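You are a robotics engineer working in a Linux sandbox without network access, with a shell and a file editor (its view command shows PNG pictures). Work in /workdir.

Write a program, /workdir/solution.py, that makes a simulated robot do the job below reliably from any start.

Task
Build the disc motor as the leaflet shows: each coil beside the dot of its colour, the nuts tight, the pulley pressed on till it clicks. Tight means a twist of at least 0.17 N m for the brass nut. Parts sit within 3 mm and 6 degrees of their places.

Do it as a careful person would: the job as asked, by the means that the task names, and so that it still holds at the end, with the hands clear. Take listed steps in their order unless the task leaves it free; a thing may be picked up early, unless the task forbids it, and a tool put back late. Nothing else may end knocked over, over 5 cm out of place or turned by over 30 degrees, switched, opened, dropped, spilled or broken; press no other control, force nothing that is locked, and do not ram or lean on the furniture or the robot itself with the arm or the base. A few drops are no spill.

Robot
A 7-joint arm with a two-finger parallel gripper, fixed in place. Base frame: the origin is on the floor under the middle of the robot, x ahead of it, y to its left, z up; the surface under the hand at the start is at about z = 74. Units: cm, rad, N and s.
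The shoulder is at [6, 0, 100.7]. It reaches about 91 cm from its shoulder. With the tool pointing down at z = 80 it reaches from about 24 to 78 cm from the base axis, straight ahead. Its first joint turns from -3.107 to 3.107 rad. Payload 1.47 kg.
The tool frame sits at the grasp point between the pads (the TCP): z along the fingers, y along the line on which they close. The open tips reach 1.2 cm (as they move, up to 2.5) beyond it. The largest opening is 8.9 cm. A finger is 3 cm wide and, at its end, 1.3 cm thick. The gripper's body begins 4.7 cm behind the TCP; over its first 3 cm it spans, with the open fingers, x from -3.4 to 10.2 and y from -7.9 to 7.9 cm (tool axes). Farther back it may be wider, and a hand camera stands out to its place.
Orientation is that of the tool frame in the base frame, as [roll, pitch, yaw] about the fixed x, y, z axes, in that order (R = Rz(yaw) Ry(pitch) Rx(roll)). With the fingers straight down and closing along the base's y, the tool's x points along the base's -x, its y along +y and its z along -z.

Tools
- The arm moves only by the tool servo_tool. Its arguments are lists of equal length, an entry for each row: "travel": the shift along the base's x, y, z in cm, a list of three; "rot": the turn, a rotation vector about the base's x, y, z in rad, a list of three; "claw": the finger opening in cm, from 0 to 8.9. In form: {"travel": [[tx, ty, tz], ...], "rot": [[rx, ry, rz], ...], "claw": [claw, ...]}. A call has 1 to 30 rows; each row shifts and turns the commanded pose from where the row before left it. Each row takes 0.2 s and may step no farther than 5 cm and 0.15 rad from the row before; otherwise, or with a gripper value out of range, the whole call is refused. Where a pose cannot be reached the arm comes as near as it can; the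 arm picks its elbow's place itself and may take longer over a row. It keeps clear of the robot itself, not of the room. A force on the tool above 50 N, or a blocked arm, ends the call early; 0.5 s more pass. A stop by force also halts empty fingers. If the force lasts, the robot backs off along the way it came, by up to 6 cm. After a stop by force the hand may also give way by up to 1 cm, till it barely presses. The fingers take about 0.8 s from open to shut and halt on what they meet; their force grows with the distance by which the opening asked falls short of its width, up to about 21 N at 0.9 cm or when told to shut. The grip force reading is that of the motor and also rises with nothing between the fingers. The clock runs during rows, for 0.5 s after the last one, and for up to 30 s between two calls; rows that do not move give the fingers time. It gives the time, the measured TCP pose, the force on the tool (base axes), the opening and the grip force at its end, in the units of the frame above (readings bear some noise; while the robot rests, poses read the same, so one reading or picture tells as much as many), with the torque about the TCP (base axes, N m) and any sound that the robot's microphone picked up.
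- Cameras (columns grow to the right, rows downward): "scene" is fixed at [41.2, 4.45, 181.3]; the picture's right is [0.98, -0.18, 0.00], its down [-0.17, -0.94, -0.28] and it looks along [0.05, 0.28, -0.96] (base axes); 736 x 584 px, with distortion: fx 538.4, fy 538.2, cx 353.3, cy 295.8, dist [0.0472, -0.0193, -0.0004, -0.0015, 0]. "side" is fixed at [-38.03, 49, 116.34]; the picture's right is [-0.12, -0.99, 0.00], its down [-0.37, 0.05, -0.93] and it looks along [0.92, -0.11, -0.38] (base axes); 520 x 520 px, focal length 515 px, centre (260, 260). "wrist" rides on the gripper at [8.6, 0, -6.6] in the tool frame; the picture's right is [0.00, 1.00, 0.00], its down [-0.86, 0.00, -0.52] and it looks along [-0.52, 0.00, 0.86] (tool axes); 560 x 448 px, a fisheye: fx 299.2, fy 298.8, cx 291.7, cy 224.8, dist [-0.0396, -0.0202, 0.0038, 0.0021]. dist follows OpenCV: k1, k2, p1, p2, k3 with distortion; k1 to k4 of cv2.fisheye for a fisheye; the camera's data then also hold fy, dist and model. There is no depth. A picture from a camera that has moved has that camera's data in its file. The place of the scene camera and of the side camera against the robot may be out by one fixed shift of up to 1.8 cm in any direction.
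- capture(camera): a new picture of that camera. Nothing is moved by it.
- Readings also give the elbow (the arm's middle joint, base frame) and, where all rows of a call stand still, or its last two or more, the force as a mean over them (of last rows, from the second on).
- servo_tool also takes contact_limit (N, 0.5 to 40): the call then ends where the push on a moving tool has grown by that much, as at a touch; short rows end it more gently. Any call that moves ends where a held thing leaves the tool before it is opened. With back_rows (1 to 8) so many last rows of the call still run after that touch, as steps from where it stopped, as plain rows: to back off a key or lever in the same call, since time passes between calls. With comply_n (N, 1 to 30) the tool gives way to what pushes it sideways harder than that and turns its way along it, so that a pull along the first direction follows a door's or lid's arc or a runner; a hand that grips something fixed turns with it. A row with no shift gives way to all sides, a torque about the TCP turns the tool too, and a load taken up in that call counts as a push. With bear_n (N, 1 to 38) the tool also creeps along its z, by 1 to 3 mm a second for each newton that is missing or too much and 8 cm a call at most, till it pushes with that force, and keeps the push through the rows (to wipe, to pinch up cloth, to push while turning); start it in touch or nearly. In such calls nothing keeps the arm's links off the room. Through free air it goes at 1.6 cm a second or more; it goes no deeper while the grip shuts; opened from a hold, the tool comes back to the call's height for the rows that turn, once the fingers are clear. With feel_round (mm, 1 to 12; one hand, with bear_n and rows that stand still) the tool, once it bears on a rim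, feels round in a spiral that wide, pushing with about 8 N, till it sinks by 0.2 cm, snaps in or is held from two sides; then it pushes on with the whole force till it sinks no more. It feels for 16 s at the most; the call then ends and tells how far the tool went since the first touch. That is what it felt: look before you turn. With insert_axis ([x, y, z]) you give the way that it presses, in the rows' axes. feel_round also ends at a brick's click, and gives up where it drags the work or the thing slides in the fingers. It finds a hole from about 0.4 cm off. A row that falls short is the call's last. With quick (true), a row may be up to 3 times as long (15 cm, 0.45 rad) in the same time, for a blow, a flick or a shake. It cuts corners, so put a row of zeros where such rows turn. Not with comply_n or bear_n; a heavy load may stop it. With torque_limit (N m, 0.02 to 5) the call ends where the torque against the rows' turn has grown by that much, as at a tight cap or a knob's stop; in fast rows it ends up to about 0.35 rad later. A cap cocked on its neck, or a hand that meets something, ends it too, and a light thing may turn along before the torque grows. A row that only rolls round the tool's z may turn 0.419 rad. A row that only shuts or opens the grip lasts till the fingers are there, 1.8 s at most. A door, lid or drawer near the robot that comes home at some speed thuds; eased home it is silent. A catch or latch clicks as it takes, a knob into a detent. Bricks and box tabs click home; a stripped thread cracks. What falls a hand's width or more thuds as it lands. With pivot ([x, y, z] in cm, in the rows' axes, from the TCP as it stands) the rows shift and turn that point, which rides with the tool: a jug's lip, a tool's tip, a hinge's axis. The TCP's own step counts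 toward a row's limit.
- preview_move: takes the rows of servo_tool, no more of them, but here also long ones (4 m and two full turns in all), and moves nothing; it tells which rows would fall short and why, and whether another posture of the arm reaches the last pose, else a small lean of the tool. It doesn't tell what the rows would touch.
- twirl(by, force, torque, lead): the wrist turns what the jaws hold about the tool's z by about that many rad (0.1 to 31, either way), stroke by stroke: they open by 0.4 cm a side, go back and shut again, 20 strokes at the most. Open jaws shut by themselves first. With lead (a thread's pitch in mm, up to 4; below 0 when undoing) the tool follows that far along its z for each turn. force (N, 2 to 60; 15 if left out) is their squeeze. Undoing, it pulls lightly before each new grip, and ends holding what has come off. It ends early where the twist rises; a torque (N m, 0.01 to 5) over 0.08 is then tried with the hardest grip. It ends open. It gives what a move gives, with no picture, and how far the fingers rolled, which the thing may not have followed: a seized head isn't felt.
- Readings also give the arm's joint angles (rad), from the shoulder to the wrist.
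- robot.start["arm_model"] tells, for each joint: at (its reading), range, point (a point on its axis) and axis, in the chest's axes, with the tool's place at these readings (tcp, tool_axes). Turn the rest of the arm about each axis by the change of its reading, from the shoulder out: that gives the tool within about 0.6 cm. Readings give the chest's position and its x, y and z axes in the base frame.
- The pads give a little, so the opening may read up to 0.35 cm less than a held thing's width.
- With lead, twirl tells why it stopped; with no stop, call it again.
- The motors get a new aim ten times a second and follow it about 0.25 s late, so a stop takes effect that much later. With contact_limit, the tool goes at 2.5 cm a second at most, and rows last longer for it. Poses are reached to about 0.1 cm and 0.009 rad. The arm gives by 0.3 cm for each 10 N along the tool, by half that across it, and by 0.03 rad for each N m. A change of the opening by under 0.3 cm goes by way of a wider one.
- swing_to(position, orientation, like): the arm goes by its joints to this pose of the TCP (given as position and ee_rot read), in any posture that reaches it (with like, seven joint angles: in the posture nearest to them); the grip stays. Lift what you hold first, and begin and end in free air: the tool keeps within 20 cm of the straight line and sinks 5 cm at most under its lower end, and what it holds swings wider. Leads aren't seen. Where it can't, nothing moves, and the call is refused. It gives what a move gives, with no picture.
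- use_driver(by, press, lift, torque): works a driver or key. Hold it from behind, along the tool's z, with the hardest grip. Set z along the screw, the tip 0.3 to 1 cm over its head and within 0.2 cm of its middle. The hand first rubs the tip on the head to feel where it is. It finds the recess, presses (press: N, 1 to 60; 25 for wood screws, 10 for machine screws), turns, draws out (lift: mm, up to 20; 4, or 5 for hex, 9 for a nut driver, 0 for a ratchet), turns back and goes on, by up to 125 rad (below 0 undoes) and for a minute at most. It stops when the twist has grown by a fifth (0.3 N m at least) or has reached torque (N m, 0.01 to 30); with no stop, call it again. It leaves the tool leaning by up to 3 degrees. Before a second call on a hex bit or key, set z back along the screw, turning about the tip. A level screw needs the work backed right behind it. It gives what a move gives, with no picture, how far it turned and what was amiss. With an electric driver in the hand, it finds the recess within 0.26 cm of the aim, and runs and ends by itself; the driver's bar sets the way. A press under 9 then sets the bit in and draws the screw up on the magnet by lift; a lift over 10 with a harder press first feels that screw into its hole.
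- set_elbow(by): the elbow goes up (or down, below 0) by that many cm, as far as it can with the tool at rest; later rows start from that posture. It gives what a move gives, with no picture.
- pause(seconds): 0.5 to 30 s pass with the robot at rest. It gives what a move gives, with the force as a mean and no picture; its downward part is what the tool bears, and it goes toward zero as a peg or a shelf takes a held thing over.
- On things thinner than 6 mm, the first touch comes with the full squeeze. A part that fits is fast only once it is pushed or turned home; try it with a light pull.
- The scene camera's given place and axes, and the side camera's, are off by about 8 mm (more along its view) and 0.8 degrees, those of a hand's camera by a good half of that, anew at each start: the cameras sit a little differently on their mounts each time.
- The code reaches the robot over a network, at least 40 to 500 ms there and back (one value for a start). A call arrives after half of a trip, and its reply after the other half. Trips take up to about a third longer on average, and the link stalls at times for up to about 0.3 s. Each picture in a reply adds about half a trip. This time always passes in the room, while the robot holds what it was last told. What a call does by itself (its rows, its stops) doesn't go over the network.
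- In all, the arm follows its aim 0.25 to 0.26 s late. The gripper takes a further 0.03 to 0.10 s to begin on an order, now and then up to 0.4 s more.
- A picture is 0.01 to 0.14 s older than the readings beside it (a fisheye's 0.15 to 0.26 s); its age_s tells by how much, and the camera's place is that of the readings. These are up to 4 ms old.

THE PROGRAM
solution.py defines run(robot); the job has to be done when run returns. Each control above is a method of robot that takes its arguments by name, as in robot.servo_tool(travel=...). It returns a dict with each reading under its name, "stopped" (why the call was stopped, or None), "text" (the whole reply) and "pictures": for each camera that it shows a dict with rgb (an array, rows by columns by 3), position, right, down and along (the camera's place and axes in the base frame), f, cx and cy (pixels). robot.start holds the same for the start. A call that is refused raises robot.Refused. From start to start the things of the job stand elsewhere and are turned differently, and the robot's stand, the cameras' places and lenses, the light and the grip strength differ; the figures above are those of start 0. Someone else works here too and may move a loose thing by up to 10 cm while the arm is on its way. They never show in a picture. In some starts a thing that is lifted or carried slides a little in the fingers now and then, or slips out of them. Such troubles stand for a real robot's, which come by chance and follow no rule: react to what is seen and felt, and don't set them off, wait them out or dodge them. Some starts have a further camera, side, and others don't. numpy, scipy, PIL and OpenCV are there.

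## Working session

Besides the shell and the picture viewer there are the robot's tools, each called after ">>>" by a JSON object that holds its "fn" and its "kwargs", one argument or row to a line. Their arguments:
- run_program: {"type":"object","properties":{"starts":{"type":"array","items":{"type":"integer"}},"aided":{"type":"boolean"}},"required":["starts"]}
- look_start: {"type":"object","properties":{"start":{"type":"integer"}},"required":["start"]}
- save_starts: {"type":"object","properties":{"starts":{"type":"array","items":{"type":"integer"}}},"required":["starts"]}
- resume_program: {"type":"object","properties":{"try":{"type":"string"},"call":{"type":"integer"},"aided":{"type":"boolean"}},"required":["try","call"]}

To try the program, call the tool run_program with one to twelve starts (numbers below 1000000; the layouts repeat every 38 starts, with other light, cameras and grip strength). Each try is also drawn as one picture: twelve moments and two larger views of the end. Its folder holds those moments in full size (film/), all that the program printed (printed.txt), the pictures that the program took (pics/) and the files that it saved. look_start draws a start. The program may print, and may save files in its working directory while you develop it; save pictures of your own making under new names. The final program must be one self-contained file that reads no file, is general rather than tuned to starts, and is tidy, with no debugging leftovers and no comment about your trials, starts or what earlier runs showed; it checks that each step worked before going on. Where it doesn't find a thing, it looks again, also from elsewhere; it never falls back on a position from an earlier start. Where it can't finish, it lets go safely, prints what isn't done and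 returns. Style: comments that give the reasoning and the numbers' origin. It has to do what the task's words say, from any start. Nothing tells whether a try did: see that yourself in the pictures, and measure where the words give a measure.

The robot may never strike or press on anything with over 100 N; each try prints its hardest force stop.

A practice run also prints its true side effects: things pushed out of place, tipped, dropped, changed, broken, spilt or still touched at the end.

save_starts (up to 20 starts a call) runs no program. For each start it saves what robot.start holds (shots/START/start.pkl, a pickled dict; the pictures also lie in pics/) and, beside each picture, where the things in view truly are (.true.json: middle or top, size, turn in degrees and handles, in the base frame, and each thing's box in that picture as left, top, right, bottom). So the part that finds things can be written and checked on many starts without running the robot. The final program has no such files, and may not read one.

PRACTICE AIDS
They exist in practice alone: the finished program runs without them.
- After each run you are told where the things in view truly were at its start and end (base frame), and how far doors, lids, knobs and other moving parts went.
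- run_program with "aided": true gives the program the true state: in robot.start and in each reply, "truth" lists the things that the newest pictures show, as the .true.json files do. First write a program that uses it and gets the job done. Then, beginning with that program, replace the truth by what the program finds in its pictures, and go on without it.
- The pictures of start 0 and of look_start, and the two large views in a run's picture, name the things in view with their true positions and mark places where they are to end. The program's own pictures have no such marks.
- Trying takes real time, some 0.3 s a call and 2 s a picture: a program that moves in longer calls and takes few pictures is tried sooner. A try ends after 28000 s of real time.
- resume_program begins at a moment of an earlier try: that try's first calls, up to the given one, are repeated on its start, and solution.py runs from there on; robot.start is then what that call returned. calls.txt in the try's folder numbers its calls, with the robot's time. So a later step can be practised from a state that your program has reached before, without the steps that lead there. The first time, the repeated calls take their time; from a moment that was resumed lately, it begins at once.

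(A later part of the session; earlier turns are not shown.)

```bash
        """Measure part and stator in one picture, then bring the part just over its entry."""
        view = self.arm.look()
        self.check_held(view)
        self.check_stator(view)
        if seat.kind == 'plate':
            yaws = self.yaws_for(seat)
            yaw = yaws[np.abs(yaws - yaw).argmin()]
        return yaw

    def lower(self, seat, yaw, height, force):
        """Lower the part until it meets that force; tells how far it stands above height."""
        first = min(seat.entry + 0.3, self.foot_height() - self.table)
        self.arm.move(self.aim_for(self.seat_position(seat, first), yaw),
                      self.aim_for(self.seat_position(seat, height - 0.45), yaw), step=0.3, contact_limit=force)
        log('lowered', self.foot_height() - self.table - height)  #DBG
        return self.foot_height() - self.table - height

    def feel_in(self, seat, height):
        arm = self.arm
        arm.rows([arm.aim] * 2, bear_n=10, feel_round=4, insert_axis=[0, 0, -1])
        arm.catch_up()
        log('felt', self.foot_height() - self.table - height, arm.reply['text'][:300])  #DBG
        return self.foot_height() - self.table - height

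    def screw_on(self):
        """Spin the nut down in long strokes of the wrist, then let twirl tighten it."""
        arm = self.arm
        start, width = arm.aim.copy(), arm.gap
        sink = PITCH * STROKE / TAU
        for stroke in range(14):
            if stroke:
                arm.grip(width + 0.9)
                arm.rows(list(np.linspace(arm.aim, [*arm.aim[:3], *start[3:]], 14)[1:]))
                arm.grip(0)
                if abs(arm.gap - width) > 0.3:
                    raise Trouble('the nut was lost while it was turned')
            low = raised(arm.aim, -sink)
            if arm.rows([low, *np.linspace(low, low - [0, 0, 0, STROKE, 0], 14)[1:]], torque_limit=0.1):
                break
        # 0.24 N m leaves a margin over the 0.17 asked for.
        for _ in range(3):
            reply = arm.note(arm.robot.twirl(by=1.0, lead=10 * PITCH, torque=0.24))
            arm.catch_up()
            log('twirl', reply['text'][:200].replace('\n', ' '), reply['wrist_torque'])  #DBG
            if 'torque asked' in (reply['stopped'] or ''):
                return
        raise Trouble('the nut did not get tight')

    def fit_part(self, seat):
        arm, height = self.arm, seat.pose[2, 3]
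        log('SEAT', seat.name, seat.colour)  #DBG
        self.take(seat)
        _, yaw = self.plan_drop(self.seat_position(seat, height), self.yaws_for(seat))
        self.travel(self.aim_for(self.seat_position(seat, seat.entry + 1.2), yaw))
        if seat.kind == 'nut':
            arm.swing(arm.aim)
        yaw = self.line_up(seat, yaw)
        if seat.kind == 'nut':
            if self.lower(seat, yaw, THREAD, 4) > 0.3 and self.feel_in(seat, THREAD) > 0.3:
                raise Trouble('the nut did not go over its stud')
            self.screw_on()
        else:
            force = 14 if seat.kind == 'pulley' else 8
            if self.lower(seat, yaw, height, force) > 0.3 and self.feel_in(seat, height) > 0.3:
                raise Trouble(f'the {seat.name} did not go home')
        seat.part = self.release()
        self.verify(seat)

    def verify(self, seat):
        view = self.arm.look()
        self.check_stator(view)
        part = Thing(seat.kind, self.stator.pose @ seat.pose)
        others = [thing for thing in self.things() if thing is not seat.part]
        known = scores(part, [view], others)[0]
        score = fit(part, [view], others, np.diag([0.2, 0.2, 0.2, 0.02, 0.02, 0.05]))
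        log('VERIFY', seat.name, known, score, part.position - seat.part.position, np.degrees(part.pose[:2, 2]))  #DBG

    def recover(self):
        arm = self.arm
        if self.held and arm.gap < GRIPS[self.held.kind][0] - 0.6:
            self.held = None
        if self.held:
            self.set_down()

    def build(self):
        """Work through the leaflet. After trouble, put down what is held and look everything over."""
        troubles, surveyed = 0, False
        while True:
            todo = [seat for seat in self.seats if not seat.part]
            if not todo:
                return
            try:
                if not surveyed:
                    self.recover()
                    self.survey(troubles)
                    surveyed = True
                if len(todo) == len(self.seats):
                    self.bring_stator_within_reach()
                self.fit_part(todo[0])
                troubles = 0
            except (Trouble, self.arm.robot.Refused) as trouble:
                print(f'{todo[0].name}: {trouble}')
                log('TROUBLE', trouble, 'at', self.arm.reply['clock'])  #DBG
                troubles, surveyed = troubles + 1, False
                if troubles > 2:
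                    return

    def withdraw(self):
        arm = self.arm
        arm.move(within_reach(raised(arm.aim, max(0, 100 - arm.aim[2]))))


def run(robot):
    global LOG, DUMP; LOG = open('log.txt', 'w'); DUMP = open('looks.pkl', 'wb'); t0 = time.time()  #DBG
    job = Job(robot)
    job.build()
    job.withdraw()
    job.arm.look(); log('real', time.time() - t0)  #DBG
    left = [seat.name for seat in job.seats if not seat.part]
    print('Not done: ' + ', '.join(left) if left else 'The motor is built.')
E
python3 - <<'E'
s=open('/workdir/src/b_shapes.py').read()
s=s.replace("DECK = 1.8\n","WINDOWS = around(4.6, (90, 210, 330))\nDECK = 1.8\n").replace("for p in around(4.6, (90, 210, 330))]","for p in WINDOWS]")
open('/workdir/src/b_shapes.py','w').write(s)
s=open('/workdir/src/e_job.py').read()
s=s.replace("\n\nclass Seat:","STROKE, PITCH, THREAD = 5.4, 0.1, 8.3  # one turn of the wrist; the studs' pitch; where a nut bites\n\n\nclass Seat:",1)
open('/workdir/src/e_job.py','w').write(s)
s=open('/workdir/src/a_head.py').read()
s=s.replace("from scipy.spatial.transform","from scipy.spatial import cKDTree\nfrom scipy.spatial.transform")
open('/workdir/src/a_head.py','w').write(s)
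E
cat > dev/build.sh <<'E'
# dev/build.sh [final]: joins src/*.py into solution.py; "final" strips the #DBG lines
cd /workdir; if [ "$1" = final ]; then cat src/*.py | grep -v '#DBG' > solution.py; else cat src/*.py > solution.py; fi; python3 -c "import solution"
E
sed -i "s#src/\[a-c\]\*.py#src/*.py#" dev/data.py; bash dev/build.sh
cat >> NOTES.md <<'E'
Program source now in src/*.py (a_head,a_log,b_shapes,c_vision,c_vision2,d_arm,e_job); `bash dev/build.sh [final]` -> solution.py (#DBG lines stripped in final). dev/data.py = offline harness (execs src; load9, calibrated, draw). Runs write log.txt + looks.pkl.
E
cat > dev/t2.py <<'E'
from data import *
# offline test of the survey's find order + planners on old data
for s in (1,4,14,22,25,34):
    V,T=calibrated(s);S=V[:5];mat=mat_tint(S)
    for v in V:v.set_mat(mat)
    class R: start=pickle.load(open(f'shots/{s}/start.pkl','rb'))
    j=Job(R);j.stator=[t for t in T if t.kind=='stator'][0];j.fan=lambda shift:S
    for seat,c in zip(j.seats[1:7],COLOURS*2): seat.colour=c
    out=[];log=lambda *a:out.append(a);t0=time.time();j.survey();t1=time.time()
    print(s,round(t1-t0),[(a[1][:3],len(a[3]),min(a[3],default=0)) for a in out if a[0]=='find'])
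    out.clear()
    for t in j.loose: j.plan_grasp(t,TILTS)
    print('   ',round(time.time()-t1),[(a[1][:3],*a[2][[1,3]].round(1)) if len(a[2])>1 else (a[1],None) for a in out])
E
python3 dev/t2.py
```

```text
find leaflet None [0.59] [0.39, 0.15, 0.3, 0.23, 0.2, 0.15]
find rack None [0.65] [0.34, 0.23]
find plate None [0.37] []
find rotor None [0.56] []
find coil red [0.68, 0.68] [0.35, 0.16, 0.17, 0.19, 0.17]
find coil yellow [0.7, 0.65] [0.65, 0.65]
find coil blue [0.66, 0.61] [0.17, 0.17, 0.17]
find pulley None [0.6] [0.18, 0.25, 0.15, 0.19, 0.16]
find nut None [0.68, 0.64, 0.57] [0.19, 0.16, 0.15]
find bearing None [0.42, 0.38] [0.22]
find sleeve None [0.58, 0.58, 0.55, 0.39] [0.17, 0.23, 0.16, 0.17, 0.16]
find shaft None [0.31, 0.21] [0.26, 0.16]
   stator stator [35.443 23.601 73.87 ] 37.73 121.63
   leaflet  [63.579 40.798 73.87 ] 70.57 -44.53
   rack  [34.714 57.337 73.87 ] 64.12 134.94
   plate  [69.689 13.43  73.87 ] 65.09 108.5
   rotor  [49.116  9.857 73.87 ] 44.23 0.0
   coil red [29.204 40.437 73.87 ] 46.62 0.0
   coil red [21.901 33.98  73.87 ] 37.52 0.0
   coil yellow [14.16  43.542 73.87 ] 44.3 0.0
   coil yellow [26.115 52.652 73.87 ] 56.36 0.0
   coil blue [11.125 57.382 73.87 ] 57.61 0.0
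   coil blue [18.868 48.281 73.87 ] 49.97 0.0
   pulley  [15.987 63.106 73.87 ] 63.89 0.0
   nut  [61.737 -3.791 73.87 ] 55.87 0.0
   nut  [52.22   0.923 73.87 ] 46.23 0.0
   nut  [57.709  2.635 73.87 ] 51.78 0.0
   bearing  [44.481 43.595 73.87 ] 58.15 0.0
   bearing  [33.147 54.608 73.87 ] 60.98 0.0
   sleeve  [19.574 54.848 73.87 ] 56.5 0.0
   sleeve  [34.626 49.144 73.87 ] 56.87 0.0
   sleeve  [21.179 60.29  73.87 ] 62.17 0.0
   shaft  [39.828 52.168 73.97 ] 62.18 0.0
1 25 []
plan plate [3.66  5.    0.208 0.    5.4  ]
plan rotor [3.66  4.242 0.225 0.    4.2  ]
plan coil [3.66  2.855 1.05  0.    4.6  ]
plan coil [3.66  4.09  1.133 0.    4.6  ]
plan coil [3.66  2.436 1.386 0.    4.6  ]
plan coil [3.6   1.851 0.606 0.    4.6  ]
plan coil [3.66  2.131 1.482 0.    4.6  ]
plan coil [3.66  2.671 1.31  0.    4.6  ]
plan pulley [3.615 1.856 1.864 0.    4.8  ]
plan nut [ 3.66   2.84  -0.068  0.     3.9  ]
plan nut [ 3.297  1.257 -1.18   0.     3.9  ]
plan nut [3.66  2.657 0.051 0.    3.9  ]
plan bearing [3.66  1.981 0.848 0.    4.2  ]
plan bearing [ 0.065 -0.093  0.809  0.     4.2  ]
plan sleeve [3.66  3.013 1.328 0.    3.   ]
plan sleeve [3.66  2.249 1.043 0.    3.   ]
plan sleeve [3.66  2.312 1.324 0.    3.   ]
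plan shaft [3.66  3.249 0.996 0.    2.6  ]
    22 []
find leaflet None [0.64] [0.23, 0.18, 0.15, 0.19, 0.42, 0.52, 0.15]
find rack None [0.63] [0.26, 0.33]
find plate None [0.38] []
find rotor None [0.64] [0.15]
find coil red [0.74, 0.7] [0.73, 0.32, 0.17, 0.21, 0.32, 0.35, 0.35]
find coil yellow [0.67, 0.6] [0.18, 0.27]
find coil blue [0.67, 0.6] []
find pulley None [0.6] [0.22, 0.27, 0.6, 0.2]
find nut None [0.5, 0.48, 0.47, 0.38] [0.16]
find bearing None [0.42, 0.39] [0.25]
find sleeve None [0.59, 0.56, 0.54] [0.23, 0.24, 0.3]
find shaft None [0.35] []
   stator stator [48.978 37.276 74.001] 56.89 -48.38
   leaflet  [73.553 50.413 74.001] 84.29 -35.67
   rack  [41.672 64.368 74.001] 73.59 135.01
   plate  [72.386 27.275 74.001] 71.77 66.22
   rotor  [57.171 19.84  74.001] 54.88 0.0
   coil red [34.12  42.368 74.001] 50.85 0.0
   coil red [29.934 37.037 74.001] 44.1 0.0
   coil yellow [38.287 50.073 74.001] 59.58 0.0
   coil yellow [22.525 50.088 74.001] 52.74 0.0
   coil blue [28.837 56.263 74.001] 60.72 0.0
   coil blue [14.917 52.183 74.001] 52.94 0.0
   pulley  [31.872 71.349 74.001] 75.9 0.0
   nut  [65.655  3.139 74.001] 59.74 0.0
   nut  [60.472  8.518 74.001] 55.13 0.0
   nut  [66.172  9.629 74.001] 60.94 0.0
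   bearing  [42.728 22.453 74.001] 43.05 0.0
   bearing  [38.468 62.264 74.001] 70.22 0.0
   sleeve  [52.777 53.727 74.001] 71.24 0.0
   sleeve  [48.346 55.726 74.001] 69.99 0.0
   sleeve  [46.163 74.717 74.001] 84.83 0.0
   shaft  [46.801 59.254 74.101] 71.94 0.0
4 19 []
plan plate [1.96 5.   0.39 0.2  5.4 ]
plan rotor [3.66  4.459 0.37  0.    4.2  ]
plan coil [3.6   1.73  0.385 0.    4.6  ]
plan coil [3.66  3.882 0.997 0.    4.6  ]
plan coil [3.656 1.496 0.998 0.    4.6  ]
plan coil [3.66  2.638 1.252 0.    4.6  ]
plan coil [3.66  4.971 1.185 0.    4.6  ]
plan coil [3.66  2.631 1.402 0.    4.6  ]
plan pulley [1.079 1.324 0.173 0.8   4.8  ]
plan nut [3.66  1.95  0.053 0.    3.9  ]
plan nut [3.66  2.709 0.155 0.    3.9  ]
plan nut [3.66  1.813 0.159 0.    3.9  ]
plan bearing [3.63  1.98  0.249 0.    4.2  ]
plan bearing [2.808 0.678 0.79  0.    4.2  ]
plan sleeve [1.885 1.816 0.104 0.2   3.   ]
plan sleeve [3.54  1.68  2.121 0.    3.   ]
plan sleeve [1.51  3.259 1.078 0.65  3.   ]
plan shaft [1.915 1.569 1.418 0.2   2.6  ]
    18 []
find leaflet None [] [0.19]
find rack None [0.61] [0.31, 0.27]
find plate None [0.36] []
find rotor None [0.53] [0.2]
find coil red [0.65] [0.65, 0.35, 0.34, 0.31, 0.65]
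find coil yellow [0.6, 0.59] [0.33, 0.26, 0.23, 0.23, 0.6]
find coil blue [0.58, 0.58] []
find pulley None [0.59] [0.59]
find nut None [0.67, 0.59, 0.53] []
find bearing None [0.4, 0.38] []
find sleeve None [0.63, 0.54, 0.47] []
find shaft None [0.3] [0.25]
   stator stator [44.195 11.093 73.95 ] 39.77 -89.75
   rack  [55.143 30.973 73.95 ] 58.09 89.8
   plate  [ 49.463 -10.046  73.95 ] 44.61 29.23
   rotor  [ 32.439 -11.775  73.95 ] 28.94 0.0
   coil red [36.798 24.748 73.95 ] 39.51 0.0
   coil yellow [28.887 27.994 73.95 ] 36.16 0.0
   coil yellow [48.531 28.571 73.95 ] 51.24 0.0
   coil blue [29.337 40.825 73.95 ] 47.02 0.0
   coil blue [29.399 51.108 73.95 ] 56.21 0.0
   pulley  [49.6   36.368 73.95 ] 56.78 0.0
   nut  [ 42.314 -29.804  73.95 ] 46.98 0.0
   nut  [ 40.263 -23.643  73.95 ] 41.63 0.0
   nut  [ 33.405 -22.551  73.95 ] 35.49 0.0
   bearing  [66.003 33.814 73.95 ] 68.87 0.0
   bearing  [66.307 24.539 73.95 ] 65.11 0.0
   sleeve  [28.659 34.952 73.95 ] 41.65 0.0
   sleeve  [36.494 29.393 73.95 ] 42.35 0.0
   sleeve  [44.3   37.792 73.95 ] 53.81 0.0
   shaft  [55.176 23.537 73.95 ] 54.52 0.0
14 22 []
plan plate [ 3.66   5.    -0.227  0.     5.4  ]
plan rotor [ 3.66   5.    -0.419  0.     4.2  ]
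plan coil [3.585 2.135 1.427 0.    4.6  ]
plan coil [3.66  2.968 0.885 0.    4.6  ]
plan coil [3.622 1.492 0.892 0.    4.6  ]
plan coil [3.66  3.114 1.051 0.    4.6  ]
plan coil [3.66  5.    1.141 0.    4.6  ]
plan pulley [3.615 1.736 0.245 0.    4.8  ]
plan nut [ 3.66   2.771 -0.687  0.     3.9  ]
plan nut [ 3.66   2.513 -0.604  0.     3.9  ]
plan nut [ 3.66   2.21  -0.689  0.     3.9  ]
plan bearing [3.66  4.186 0.513 0.    4.2  ]
plan bearing [3.66  4.191 0.386 0.    4.2  ]
plan sleeve [3.66  2.318 0.996 0.    3.   ]
plan sleeve [3.6   1.614 1.367 0.    3.   ]
plan sleeve [3.66  1.911 0.779 0.    3.   ]
plan shaft [3.66  4.956 0.446 0.    2.6  ]
    16 []
find leaflet None [0.58] [0.16]
find rack None [0.65] [0.34, 0.24]
find plate None [0.34] []
find rotor None [0.58] []
find coil red [0.68, 0.68] [0.36, 0.2, 0.19, 0.19, 0.19]
find coil yellow [0.65, 0.64] [0.27, 0.27]
find coil blue [0.59, 0.57] [0.2, 0.19, 0.18]
find pulley None [0.64] [0.26, 0.18, 0.21]
find nut None [0.54, 0.51, 0.51] [0.25, 0.15, 0.2, 0.15]
find bearing None [0.43, 0.4] []
find sleeve None [0.63, 0.58, 0.58, 0.35] [0.3, 0.17, 0.19, 0.19]
find shaft None [0.35] [0.3]
   stator stator [36.866 27.544 73.906] 41.37 -30.73
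   leaflet  [58.301 52.015 73.906] 73.76 -35.2
   rack  [34.777 57.329 73.906] 64.15 134.86
   plate  [64.259 22.927 73.906] 62.61 76.34
   rotor  [50.894 12.917 73.906] 46.72 0.0
   coil red [20.423 38.653 73.906] 41.26 0.0
   coil red [32.998 47.373 73.906] 54.53 0.0
   coil yellow [21.739 44.576 73.906] 47.27 0.0
   coil yellow [13.289 41.157 73.906] 41.8 0.0
   coil blue [13.798 49.379 73.906] 49.99 0.0
   coil blue [ 2.619 50.591 73.906] 50.7 0.0
   pulley  [25.246 53.774 73.906] 57.11 0.0
   nut  [57.38   3.833 73.906] 51.52 0.0
   nut  [66.975  1.559 73.906] 60.99 0.0
   nut  [64.819  9.27  73.906] 59.54 0.0
   bearing  [44.219 42.623 73.906] 57.25 0.0
   bearing  [49.786 47.793 73.906] 64.82 0.0
   sleeve  [20.733 64.043 73.906] 65.72 0.0
   sleeve  [31.326 73.178 73.906] 77.44 0.0
   sleeve  [59.421 40.544 73.906] 67.06 0.0
   shaft  [39.908 52.178 74.006] 62.23 0.0
22 24 []
plan plate [3.66  5.    0.375 0.    5.4  ]
plan rotor [3.66  4.915 0.28  0.    4.2  ]
plan coil [3.66  2.321 1.214 0.    4.6  ]
plan coil [3.645 1.608 1.203 0.    4.6  ]
plan coil [3.66  3.179 1.231 0.    4.6  ]
plan coil [3.66  2.249 1.396 0.    4.6  ]
plan coil [3.66  3.741 1.414 0.    4.6  ]
plan coil [3.66  4.948 1.638 0.    4.6  ]
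plan pulley [3.66  3.324 1.227 0.    4.8  ]
plan nut [3.66  2.379 0.074 0.    3.9  ]
plan nut [3.66  3.274 0.026 0.    3.9  ]
plan nut [3.66  1.909 0.156 0.    3.9  ]
plan bearing [3.66 2.44 0.84 0.   4.2 ]
plan bearing [3.66  1.835 0.829 0.    4.2  ]
plan sleeve [3.66  4.212 1.345 0.    3.   ]
plan sleeve [1.81  5.    1.238 0.35  3.   ]
plan sleeve [3.66  2.495 0.649 0.    3.   ]
plan shaft [3.66  5.    0.995 0.    2.6  ]
    22 []
find leaflet None [0.63] [0.22, 0.16, 0.15, 0.45, 0.21, 0.24]
find rack None [0.58] [0.24, 0.16, 0.29]
find plate None [0.42] []
find rotor None [0.55] []
find coil red [0.67, 0.66] [0.36, 0.16, 0.2, 0.16, 0.18]
find coil yellow [0.7, 0.67] [0.31, 0.31, 0.24, 0.26, 0.16, 0.24, 0.28]
find coil blue [0.66, 0.61] [0.6, 0.66]
find pulley None [0.57] [0.17, 0.19, 0.2, 0.19, 0.18]
find nut None [0.52, 0.52, 0.48] [0.18]
find bearing None [0.44, 0.38] [0.16]
find sleeve None [0.53, 0.49, 0.47, 0.36] [0.36, 0.21, 0.25]
find shaft None [0.27] []
   stator stator [56.058 27.851 74.254] 57.28 -41.44
   leaflet  [68.704 45.464 74.254] 77.45 -41.5
   rack  [48.925 57.287 74.254] 71.58 134.94
   plate  [90.693 16.509 74.254] 86.29 86.89
   rotor  [71.017 11.744 74.254] 66.07 0.0
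   coil red [39.41  38.763 74.254] 51.17 0.0
   coil red [36.892 33.574 74.254] 45.62 0.0
   coil yellow [30.348 36.631 74.254] 43.98 0.0
   coil yellow [35.594 43.12  74.254] 52.3 0.0
   coil blue [42.693 54.199 74.254] 65.45 0.0
   coil blue [27.718 44.681 74.254] 49.68 0.0
   pulley  [50.55  69.011 74.254] 82.14 0.0
   nut  [77.747 -5.775 74.254] 71.98 0.0
   nut  [86.477 -7.076 74.254] 80.79 0.0
   nut  [76.731  5.    74.254] 70.91 0.0
   bearing  [45.892 46.207 74.254] 61.04 0.0
   bearing  [62.942 39.824 74.254] 69.49 0.0
   sleeve  [48.719 50.62  74.254] 66.24 0.0
   sleeve  [45.224 35.411 74.254] 52.84 0.0
   sleeve  [39.797 62.958 74.254] 71.46 0.0
   shaft  [53.946 52.152 74.354] 70.84 0.0
25 20 []
plan plate [1.36  5.    0.193 0.8   5.4  ]
plan rotor [3.66  3.891 0.179 0.    4.2  ]
plan coil [3.57  1.502 1.759 0.    4.6  ]
plan coil [3.66  1.761 0.827 0.    4.6  ]
plan coil [3.66  1.925 0.984 0.    4.6  ]
plan coil [3.585 1.734 1.719 0.    4.6  ]
plan coil [3.6   2.037 0.376 0.    4.6  ]
plan coil [3.66  2.553 1.118 0.    4.6  ]
plan pulley [1.649 1.489 0.998 0.5   4.8  ]
plan nut [ 1.96  4.95 -0.08  0.2   3.9 ]
plan nut [ 1.66   4.623 -0.088  0.5    3.9  ]
plan nut [ 3.585  1.588 -0.679  0.     3.9  ]
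plan bearing [3.63  1.849 1.159 0.    4.2  ]
plan bearing [3.63  1.624 0.91  0.    4.2  ]
plan sleeve [3.66  2.249 0.87  0.    3.   ]
plan sleeve [3.63  1.892 1.034 0.    3.   ]
plan sleeve [1.96  2.091 1.078 0.2   3.   ]
plan shaft [1.96  2.924 0.827 0.2   2.6  ]
    17 []
find leaflet None [0.65] [0.2, 0.23, 0.17, 0.31, 0.49, 0.23, 0.25, 0.5]
find rack None [0.66] [0.34, 0.31]
find plate None [0.35] []
find rotor None [0.61] []
find coil red [0.66, 0.66] [0.38, 0.21, 0.17, 0.21]
find coil yellow [0.69, 0.66] [0.31, 0.28, 0.26, 0.23, 0.27, 0.25]
find coil blue [0.62, 0.61] [0.61]
find pulley None [0.62] [0.16, 0.19, 0.19, 0.15]
find nut None [0.51, 0.5, 0.49] [0.3, 0.15, 0.15]
find bearing None [0.45, 0.42] []
find sleeve None [0.56, 0.55, 0.52] [0.24]
find shaft None [0.34] []
   stator stator [64.157 37.056 74.083] 68.96 -40.72
   leaflet  [75.741 47.075 74.083] 84.14 -45.39
   rack  [48.762 57.32  74.083] 71.51 135.01
   plate  [87.081 13.71  74.083] 82.23 0.17
   rotor  [58.345 15.006 74.083] 54.45 0.0
   coil red [44.958 41.558 74.083] 56.96 0.0
   coil red [40.158 36.705 74.083] 50.14 0.0
   coil yellow [32.778 42.3   74.083] 50.06 0.0
   coil yellow [42.948 53.621 74.083] 65.12 0.0
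   coil blue [26.844 47.117 74.083] 51.52 0.0
   coil blue [28.683 65.381 74.083] 69.2 0.0
   pulley  [45.048 67.894 74.083] 78.32 0.0
   nut  [79.053  3.234 74.083] 73.12 0.0
   nut  [70.644  3.964 74.083] 64.77 0.0
   nut  [71.809 -1.755 74.083] 65.83 0.0
   bearing  [53.286 67.355 74.083] 82.3 0.0
   bearing  [24.814 61.369 74.083] 64.19 0.0
   sleeve  [46.229 20.992 74.083] 45.38 0.0
   sleeve  [31.743 59.775 74.083] 65.08 0.0
   sleeve  [39.448 45.727 74.083] 56.65 0.0
   shaft  [53.855 52.188 74.183] 70.81 0.0
34 23 []
plan plate [1.66  5.    0.168 0.5   5.4  ]
plan rotor [3.66  5.    0.279 0.    4.2  ]
plan coil [3.6   2.212 0.218 0.    4.6  ]
plan coil [3.66  3.76  0.821 0.    4.6  ]
plan coil [3.66  2.365 1.006 0.    4.6  ]
plan coil [3.66  2.972 0.967 0.    4.6  ]
plan coil [3.66  2.202 1.154 0.    4.6  ]
plan coil [3.66  2.014 1.237 0.    4.6  ]
plan pulley [1.81  2.745 1.049 0.35  4.8  ]
plan nut [1.96  2.502 0.044 0.2   3.9  ]
plan nut [ 3.585  1.864 -0.689  0.     3.9  ]
plan nut [ 3.6    1.652 -0.627  0.     3.9  ]
plan bearing [1.66  2.662 0.959 0.5   4.2  ]
plan bearing [3.6   2.083 0.673 0.    4.2  ]
plan sleeve [3.66  5.    0.481 0.    3.   ]
plan sleeve [3.66  2.143 1.164 0.    3.   ]
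plan sleeve [3.66  3.038 0.939 0.    3.   ]
plan shaft [1.96  4.831 0.829 0.2   2.6  ]
    13 []
```

```bash
cd /workdir && ls && wc -l src/* && cat dev/build.sh
```

```text
dev
pics
runs
shots
solution.py
src
start0
v
   53 src/a_head.py
    5 src/a_log.py
  129 src/b_shapes.py
  217 src/c_vision.py
  156 src/c_vision2.py
  159 src/d_arm.py
  540 src/e_job.py
 1259 total
# dev/build.sh [final]: joins src/*.py into solution.py; "final" strips the #DBG lines
cd /workdir; if [ "$1" = final ]; then cat src/*.py | grep -v '#DBG' > solution.py; else cat src/*.py > solution.py; fi; python3 -c "import solution"
```

```bash
cd /workdir && cat src/a_head.py src/a_log.py src/b_shapes.py src/c_vision.py
```

```text
"""Assemble the disc motor with a 7-joint arm, a parallel gripper and the wrist camera.

Units are cm, rad, N and s. A pose is a 4 x 4 matrix in the base frame.
"""
import cv2
import numpy as np
from scipy.optimize import least_squares
from scipy.spatial import cKDTree
from scipy.spatial.transform import Rotation

TAU = 2 * np.pi
UP = np.array([0.0, 0.0, 1.0])


# ---------------------------------------------------------------- geometry

def wrap(angle, period=TAU):
    return (angle + period / 2) % period - period / 2


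def heading(angle):
    return np.array([np.cos(angle), np.sin(angle), 0.0])


def make_pose(position=(0, 0, 0), turn=(0, 0, 0)):
    pose = np.eye(4)
    pose[:3, :3] = cv2.Rodrigues(np.array(turn, float))[0]
    pose[:3, 3] = position
    return pose


def apply(pose, points):
    return np.asarray(points, float) @ pose[:3, :3].T + pose[:3, 3]


def yaw_of(pose):
    return np.arctan2(pose[1, 0], pose[0, 0])


def lean_of(pose):
    return np.arccos(np.clip(pose[2, 2], -1, 1))


def nudged(pose, step):
    """The pose shifted by step[:3] and turned about its own origin by step[3:], in base axes."""
    result = make_pose(pose[:3, 3] + step[:3], step[3:])
    result[:3, :3] = result[:3, :3] @ pose[:3, :3]
    return result


def around(radius, degrees):
    return [tuple(radius * heading(a)[:2]) for a in np.radians(degrees)]

import pickle, time, os  #DBG
np.set_printoptions(precision=2, suppress=True, linewidth=250, legacy='1.25')  #DBG
LOG = None  #DBG
def log(*a):  #DBG
    print(*[round(x, 2) if isinstance(x, float) else x for x in a], file=LOG, flush=True)  #DBG

# ---------------------------------------------------------------- the kit

class Shape:
    """A part as upright cylinders and edges, with the origin under the middle of its foot.

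    drums (x, y, radius, bottom, top) are real cylinders and give edges; fill only stands in for
    other matter, which hides things and is in the way. rings (x, y, radius, z) and lines
    (from, to) are further edges.
    """

    def __init__(self, drums=(), rings=(), lines=(), fill=()):
        self.drums = np.array(drums, float).reshape(-1, 5)
        self.solids = np.array([*drums, *fill], float).reshape(-1, 5)
        self.radius = (np.hypot(*self.solids[:, :2].T) + self.solids[:, 2]).max()
        self.height = self.solids[:, 4].max()
        self.rings = list(rings)  #DBG
        self.skin = np.vstack([self._skin(*solid) for solid in self.solids])
        points, tangents = [], []
        for x, y, r, z in [*rings, *[(x, y, r, z) for x, y, r, *ends in drums for z in ends]]:
            a = np.linspace(0, TAU, int(np.clip(TAU * r / 0.2, 14, 90)), endpoint=False)
            points.append(np.c_[x + r * np.cos(a), y + r * np.sin(a), np.full(len(a), z)])
            tangents.append(np.c_[-np.sin(a), np.cos(a), 0 * a])
        for start, end in np.array(lines, float).reshape(-1, 2, 3):
            length = np.linalg.norm(end - start)
            points.append(np.linspace(start, end, int(np.clip(length / 0.3, 6, 40))))
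            tangents.append(np.tile((end - start) / length, (len(points[-1]), 1)))
        self.points, self.tangents = np.vstack(points), np.vstack(tangents)

    @staticmethod
    def _skin(x, y, r, bottom, top):
        """Points on a cylinder's side and top, close enough together that no finger fits between."""
        circles = [(r, z) for z in np.linspace(top, bottom, int((top - bottom) / 1.5) + 2)]
        circles += [(inner, top) for inner in np.arange(0, r - 0.4, 0.8)]
        return [(x + dx, y + dy, z) for radius, z in circles
                for dx, dy in around(radius, np.linspace(0, 360, int(10 * radius) + 4)[1:])]

    def edges(self, eye):
        """Edge points and their tangents, with the outlines that the drums show to this eye."""
        points, tangents = [self.points], [self.tangents]
        for x, y, r, bottom, top in self.drums:
            distance = np.hypot(eye[0] - x, eye[1] - y)
            z = np.arange(bottom + 0.15, top - 0.1, 0.25)
            if distance > 1.5 * r:
                for side in (-1, 1):
                    a = np.arctan2(eye[1] - y, eye[0] - x) + side * np.arccos(r / distance)
                    points.append([x, y, 0] + r * heading(a) + np.outer(z, UP))
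                    tangents.append(np.tile(UP, (len(z), 1)))
        return np.vstack(points), np.vstack(tangents)

    def hides(self, points, eye):
        """Which points have a solid, shrunk by 0.4 mm, between them and the eye (own frame)."""
        ray = eye - points
        x, y, r, bottom, top = self.solids.T[:, :, None]
        dx, dy = points[:, 0] - x, points[:, 1] - y
        a = ray[:, 0] ** 2 + ray[:, 1] ** 2 + 1e-9
        b = (dx * ray[:, 0] + dy * ray[:, 1]) / a
        root = np.sqrt(np.maximum(b * b - (dx * dx + dy * dy - (r - 0.04) ** 2) / a, 0))
        rise = ray[:, 2] + 1e-9
        low, high = (bottom + 0.04 - points[:, 2]) / rise, (top - 0.04 - points[:, 2]) / rise
        enter = np.maximum(np.maximum(-b - root, np.minimum(low, high)), 0)
        leave = np.minimum(np.minimum(-b + root, np.maximum(low, high)), 1)
        return (enter < leave).any(0)


POLES = around(4.4, range(0, 360, 60))
DOTS = around(7.1, range(0, 360, 60))
STUDS = around(8.0, (90, 210, 330))
WINDOWS = around(4.6, (90, 210, 330))
DECK = 1.8
RACK_HOLES = (-7.2, -2.4, 2.4, 7.2)

SHAPES = {
    'stator': Shape(
        drums=[*[(*p, 0.68, DECK, 4.25) for p in POLES], *[(*p, 0.29, DECK, 9.0) for p in STUDS]],
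        rings=[(0, 0, 9.2, DECK), (0, 0, 1.45, 2.35), *[(*p, 0.57, DECK) for p in DOTS]],
        fill=[(0, 0, 9.2, 0, DECK), (0, 0, 1.85, DECK, 2.3),
              *[(x, -8.1, 1.2, DECK, 3.2) for x in (-1.2, 0, 1.2)]]),  # the terminal block
    'bearing': Shape([(0, 0, 1.39, 0, 1.2)], [(0, 0, r, 1.2) for r in (1.15, 0.83, 0.6)]),
    'coil': Shape([(0, 0, 1.59, 0, 2.4)], [(0, 0, 0.75, 2.4)]),
    'shaft': Shape([(0, 0, 0.89, 1.05, 2.55), (0, 0, 0.59, 2.55, 8.05)], [(0, 0, 0.48, 8.2)],
                   fill=[(0, 0, 0.6, 0, 1.05)]),
    'rotor': Shape([(0, 0, 5.58, 0.1, 0.7), (0, 0, 1.39, 0.7, 2.1)], [(0, 0, 0.68, 2.1)]),
    'sleeve': Shape([(0, 0, 0.79, 0, 5.2)], [(0, 0, 0.39, 5.2)]),
    'plate': Shape(
        drums=[(0, 0, 1.98, 0.4, 1.2), *[(*p, 0.87, 0.4, 0.7) for p in STUDS]],
        rings=[(0, 0, 1.48, 1.2), *[(*p, 1.19, 0.4) for p in WINDOWS],
               *[(*p, 0.375, 0.7) for p in STUDS]],
        lines=[[5.2 * heading(a) + s * heading(a + TAU / 4) + 0.4 * UP for s in (-6.8, 6.8)]
               for a in np.radians((30, 150, 270))],
        fill=[(0, 0, 5.2, 0, 0.4), *[(*p, 2.8, 0, 0.4) for p in around(4.8, (90, 210, 330))],
              *[(*p, 1.2, 0, 0.4) for p in STUDS]]),
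    'nut': Shape([(0, 0, 0.85, 0.1, 0.8), (0, 0, 1.22, 0.8, 1.95)], [(0, 0, 0.34, 1.97)]),
    'pulley': Shape([(0, 0, 1.69, 0, 1.6)]),
    'rack': Shape(
        rings=[(x, 0, 0.88, 1.15) for x in RACK_HOLES],
        lines=[[(-10, y, 1.15), (10, y, 1.15)] for y in (-1.5, 1.5)]
        + [[(x, -1.4, 1.15), (x, 1.4, 1.15)] for x in (-10.05, 10.05)],
        fill=[(x, y, 0.75, 0, 1.15) for x in np.linspace(-9.4, 9.4, 24) for y in (-0.8, 0.8)]),
    # A 42 x 30 cm sheet on a stand: its foot runs along x, and it leans back by 31 degrees.
    'leaflet': Shape(
        lines=[[(-21, 0, 0.2), (21, 0, 0.2)], *[[(x, 0, 0.2), (x, 15.45, 25.9)] for x in (-21, 21)]],
        fill=[(x, y, 1.5, 1.66 * y - 2.5, 1.66 * y) for x in np.linspace(-19.5, 19.5, 15)
              for y in np.arange(1.5, 16, 2.0)]),
}


class Thing:
    def __init__(self, kind, pose, colour=None):
        self.kind, self.pose, self.colour = kind, pose, colour
        self.shape = SHAPES[kind]
        self.score = 0.0

    @property
    def position(self):
        return self.pose[:3, 3]

    @property
    def skin(self):
        return apply(self.pose, self.shape.skin)

    def local(self, points):
        return (points - self.position) @ self.pose[:3, :3]


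def apart(one, other):
    """The level distance between the circles that enclose two things."""
    return np.hypot(*(one.position - other.position)[:2]) - one.shape.radius - other.shape.radius


# ---------------------------------------------------------------- seeing

# The wrist camera's nominal place on the tool: right, down, along and position as columns.
MOUNT = np.array([[0, -0.8559, -0.517, 8.63],
                  [1, 0, 0, 0],
                  [0, -0.517, 0.8559, -6.58],
                  [0, 0, 0, 1]])


def finger_tip(gap):
    """How far the tips reach beyond the TCP: they swing on 5.5 cm links, 1.2 open, 2.5 shut."""
    return np.sqrt(5.5 ** 2 - (gap / 2 - 0.9) ** 2) - 3.0


def finger_boxes(gap):
    """Tip, back and knuckle of both fingers as x, y and z spans in the tool frame."""
    tip = finger_tip(gap)
    steps = ((0.9, 1.6, 0), (1.4, 4.2, 1.4), (3.5, 9.0, 4.2))  # thickness; from, to behind the tip
    return [((-1.55, 1.55), sorted((s * gap / 2, s * (gap / 2 + thick))), (tip - back, tip - front))
            for s in (-1, 1) for thick, back, front in steps]


def sample(image, pixels):
    pixels = np.asarray(pixels, np.float32)
    flat = pixels.reshape(-1, pixels.shape[-2], 2)
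    values = cv2.remap(image, flat, None, cv2.INTER_LINEAR, borderMode=cv2.BORDER_CONSTANT)
    return values.reshape(pixels.shape[:-1] + image.shape[2:])


def tints(rgb):
    """Redness, blueness and brightness: the logarithms of red / green, blue / green and green."""
    red, green, blue = np.moveaxis(np.log(rgb + 5), -1, 0)
    return np.stack([red - green, blue - green, green], -1)


class View:
    """One picture of the wrist camera, with the hand's pose at that moment."""

    def __init__(self, picture, position, gap, mount):
        self.lens = np.array([picture['f'], picture['fy'], picture['cx'], picture['cy']])
        self.bend = picture['dist']
        # The picture's axes carry more digits than the tool's reading.
        axes = np.transpose([picture['right'], picture['down'], picture['along']])
        self.hand = make_pose(position)
        self.hand[:3, :3] = Rotation.from_matrix(axes @ MOUNT[:3, :3].T).as_matrix()
        self.gap = gap
        self.rgb = cv2.GaussianBlur(picture['rgb'].astype(np.float32), (0, 0), 0.6)
        self.ridges = self._ridges()
        self.haze = cv2.GaussianBlur(self.ridges, (0, 0), 1.6)  # for searching on a coarse grid
        self.set_mount(mount)

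    def set_mount(self, mount):
        self.camera = self.hand @ mount
        self.eye = self.camera[:3, 3]
        self.free = self._free()

    def project(self, points, camera=None):
        camera = self.camera if camera is None else camera
        q = (points - camera[:3, 3]) @ camera[:3, :3]
        r = np.hypot(q[..., 0], q[..., 1]) + 1e-9
        angle = np.minimum(np.arctan2(r, q[..., 2]), 1.4)
        a, k = angle * angle, self.bend
        scale = angle * (1 + a * (k[0] + a * (k[1] + a * (k[2] + a * k[3])))) / r
        return q[..., :2] * scale[..., None] * self.lens[:2] + self.lens[2:]

    def set_mat(self, mat):
        """Express the colours against the bench mat, which cancels colour cast and exposure."""
        self.tints = tints(self.rgb)
        plain = (np.abs(self.tints[..., :2] - mat).max(2) < 0.04) & (self.free > 0)
        self.tints -= np.float32([*mat, np.median(self.tints[plain if plain.any() else self.free > 0, 2])])

    def _free(self):
        """1 where the picture shows the room: not the lens's black rim, the fingers or the palm."""
        free = np.zeros(self.rgb.shape[:2], np.uint8)
        cv2.circle(free, tuple(self.lens[2:].astype(int)), 275, 1, -1)
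        free[:3], free[385:], free[:, :3], free[:, -3:] = 0, 0, 0, 0
        for box in finger_boxes(self.gap):
            points = np.stack(np.meshgrid(*np.linspace(*np.transpose(box), 5).T), -1).reshape(-1, 3)
            outline = self.project(apply(self.hand, points))
            cv2.fillConvexPoly(free, cv2.convexHull(np.rint(outline).astype(np.int32)), 0)
        return cv2.erode(free, np.ones((5, 5), np.uint8)).astype(np.float32)

    def _ridges(self):
        """Edge direction at twice its angle, of length near 1 on the crest of a clear edge."""
        light = cv2.GaussianBlur(np.log(self.rgb + 30), (0, 0), 0.6)
        gx, gy = (cv2.Scharr(light, -1, *d) / 32 for d in ((1, 0), (0, 1)))
        xx, yy, xy = (gx * gx).mean(2), (gy * gy).mean(2), (gx * gy).mean(2)
        crest = cv2.dilate(xx + yy, np.ones((3, 3), np.uint8))
        return np.dstack([xx - yy, 2 * xy]) / (crest + 0.015 ** 2)[..., None]

    def edges(self, thing, others=()):
        """The thing's edge points that nothing known hides (own frame), and their normals here."""
        eye = thing.local(self.eye)
        points, tangents = thing.shape.edges(eye)
        shown = ~thing.shape.hides(points, eye)
        world = apply(thing.pose, points)
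        for other in others:
            if other is not thing and other.kind != 'leaflet' and apart(other, thing) < 10:
                shown &= ~other.shape.hides(other.local(world), other.local(self.eye))
        points, tangents = points[shown], tangents[shown]
        along = (self.project(apply(thing.pose, points + 0.01 * tangents))
                 - self.project(apply(thing.pose, points)))
        along /= np.linalg.norm(along, axis=1, keepdims=True) + 1e-12
        return points, along[:, ::-1] * [1, -1]

    def agreement(self, pixels, normals, coarse=False):
        """How well the picture's edges at these pixels run as expected, from -1 to 1."""
        ridges = sample(self.haze if coarse else self.ridges, pixels)
        nx, ny = normals.T
        return ridges[..., 0] * (nx * nx - ny * ny) + ridges[..., 1] * 2 * nx * ny

    def snap_to_edges(self, pixels, normals, reach):
        """The nearest good edge along each normal, to a fraction of a pixel, and its weight."""
        steps = np.arange(-reach - 1, reach + 1.01, 0.25)
        line = pixels[:, None] + steps[:, None] * normals[:, None]
        profile = sample(self.rgb, line)
        slope = np.linalg.norm(profile[:, 6:] - profile[:, :-6], axis=2)
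        steps, left, middle, right = steps[4:-4], slope[:, :-2], slope[:, 1:-1], slope[:, 2:]
        merit = np.sqrt(middle) * np.exp(-(steps / reach) ** 2) * (middle >= np.maximum(left, right))
        best = np.arange(len(pixels)), merit.argmax(1)
        shift = 0.125 * (left - right)[best] / np.minimum((left - 2 * middle + right)[best], -1e-6)
        found = pixels + normals * (steps[best[1]] + np.clip(shift, -0.25, 0.25))[:, None]
        weight = np.clip(2 * self.agreement(found, normals) - 0.4, 0, 1)
        return found, weight * (sample(self.free, found) > 0.99) * (merit[best] > 0)


def scores(thing, views, others=(), shifts=((0, 0, 0),), coarse=False):
    """Mean edge agreement, 0 to 1, of the thing when moved by each of the shifts."""
    shifts = np.asarray(shifts, float)
    total, count = np.zeros(len(shifts)), np.full(len(shifts), 10.0)
    for view in views:
        points, normals = view.edges(thing, others)
        if len(points):
            pixels = view.project(apply(thing.pose, points) + shifts[:, None])
            free = sample(view.free, pixels)
            total += (view.agreement(pixels, normals, coarse) * free).sum(1)
            count += free.sum(1)
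    return total / count


def slide(thing, views, others, span, step):
    """Move the thing to its best place on a level grid."""
    axis = np.arange(-span, span + step / 2, step)
    shifts = np.stack(np.meshgrid(axis, axis, [0]), -1).reshape(-1, 3)
    result = scores(thing, views, others, shifts, coarse=True)
    thing.pose = make_pose(shifts[result.argmax()]) @ thing.pose
    return result.max()


def spin(thing, views, others, turns):
    """Turn the thing about the vertical by the best of these angles."""
    poses = [nudged(thing.pose, [0, 0, 0, 0, 0, turn]) for turn in turns]
    result = [scores(Thing(thing.kind, pose), views, others, coarse=True)[0] for pose in poses]
    thing.pose = poses[int(np.argmax(result))]
    return max(result)


def match_edges(thing, view, others, reach):
    points, normals = view.edges(thing, others)
    if not len(points):
        return points, normals, normals, np.zeros(0)
    return (points, normals,
            *view.snap_to_edges(view.project(apply(thing.pose, points)), normals, reach))


def fit(thing, views, others, freedoms, reaches=(3, 2, 1.5)):
    """Refine the pose on the edges. Each row of freedoms is a step (see nudged) of likely size."""
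    freedoms, start = np.asarray(freedoms, float), thing.pose
    amounts = np.zeros(len(freedoms))
    for reach in reaches:
        matches = [(view, *match_edges(thing, view, others, reach)) for view in views]

        def misfit(amounts):
            pose = nudged(start, amounts @ freedoms)
            return np.concatenate([0.4 * amounts] + [
                weight * ((view.project(apply(pose, points)) - found) * normals).sum(1)
                for view, points, normals, found, weight in matches])

        amounts = least_squares(misfit, amounts, loss='cauchy', f_scale=0.3 * reach, max_nfev=12).x
        thing.pose = nudged(start, amounts @ freedoms)
    return scores(thing, views, others)[0]


LEVEL = np.diag([0.5, 0.5, 0, 0, 0, 0])[:2]
LEVEL_AND_YAW = np.diag([0.5, 0.5, 0, 0, 0, 0.1])[[0, 1, 5]]


def calibrate(stator, views):
    """The camera's true mount, fitted together with the stator's pose on views from all round."""
    copies = [Thing('stator', stator.pose) for _ in views]
    for copy, view in zip(copies, views):
        slide(copy, [view], (), 2.0, 0.2)
        fit(copy, [view], (), np.diag([0.5, 0.5, 0.5, 0.02, 0.02, 0.05]), (6, 4, 3, 2))
    start, x = stator.pose, np.zeros(10)
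    likely = np.array([0.5, 0.5, 0.5, 0.012, 0.012, 0.012, 2, 2, 1, 0.1])

    def unpack(x):
        x = x * likely
        return MOUNT @ make_pose(x[:3], x[3:6]), nudged(start, [*x[6:9], 0, 0, x[9]])

    for reach in (1.5, 2, 1.5, 1.5):
        matches = [(view, *match_edges(copy, view, (), reach)) for copy, view in zip(copies, views)]

        def misfit(x):
            mount, pose = unpack(x)
            return np.concatenate([0.4 * x] + [
                weight * ((view.project(apply(pose, points), view.hand @ mount) - found) * normals).sum(1)
                for view, points, normals, found, weight in matches])

        x = least_squares(misfit, least_squares(misfit, x).x, loss='cauchy', f_scale=0.4).x
        mount, stator.pose = unpack(x)
        for copy, view in zip(copies, views):
            copy.pose = stator.pose
            view.set_mount(mount)
    return mount
```

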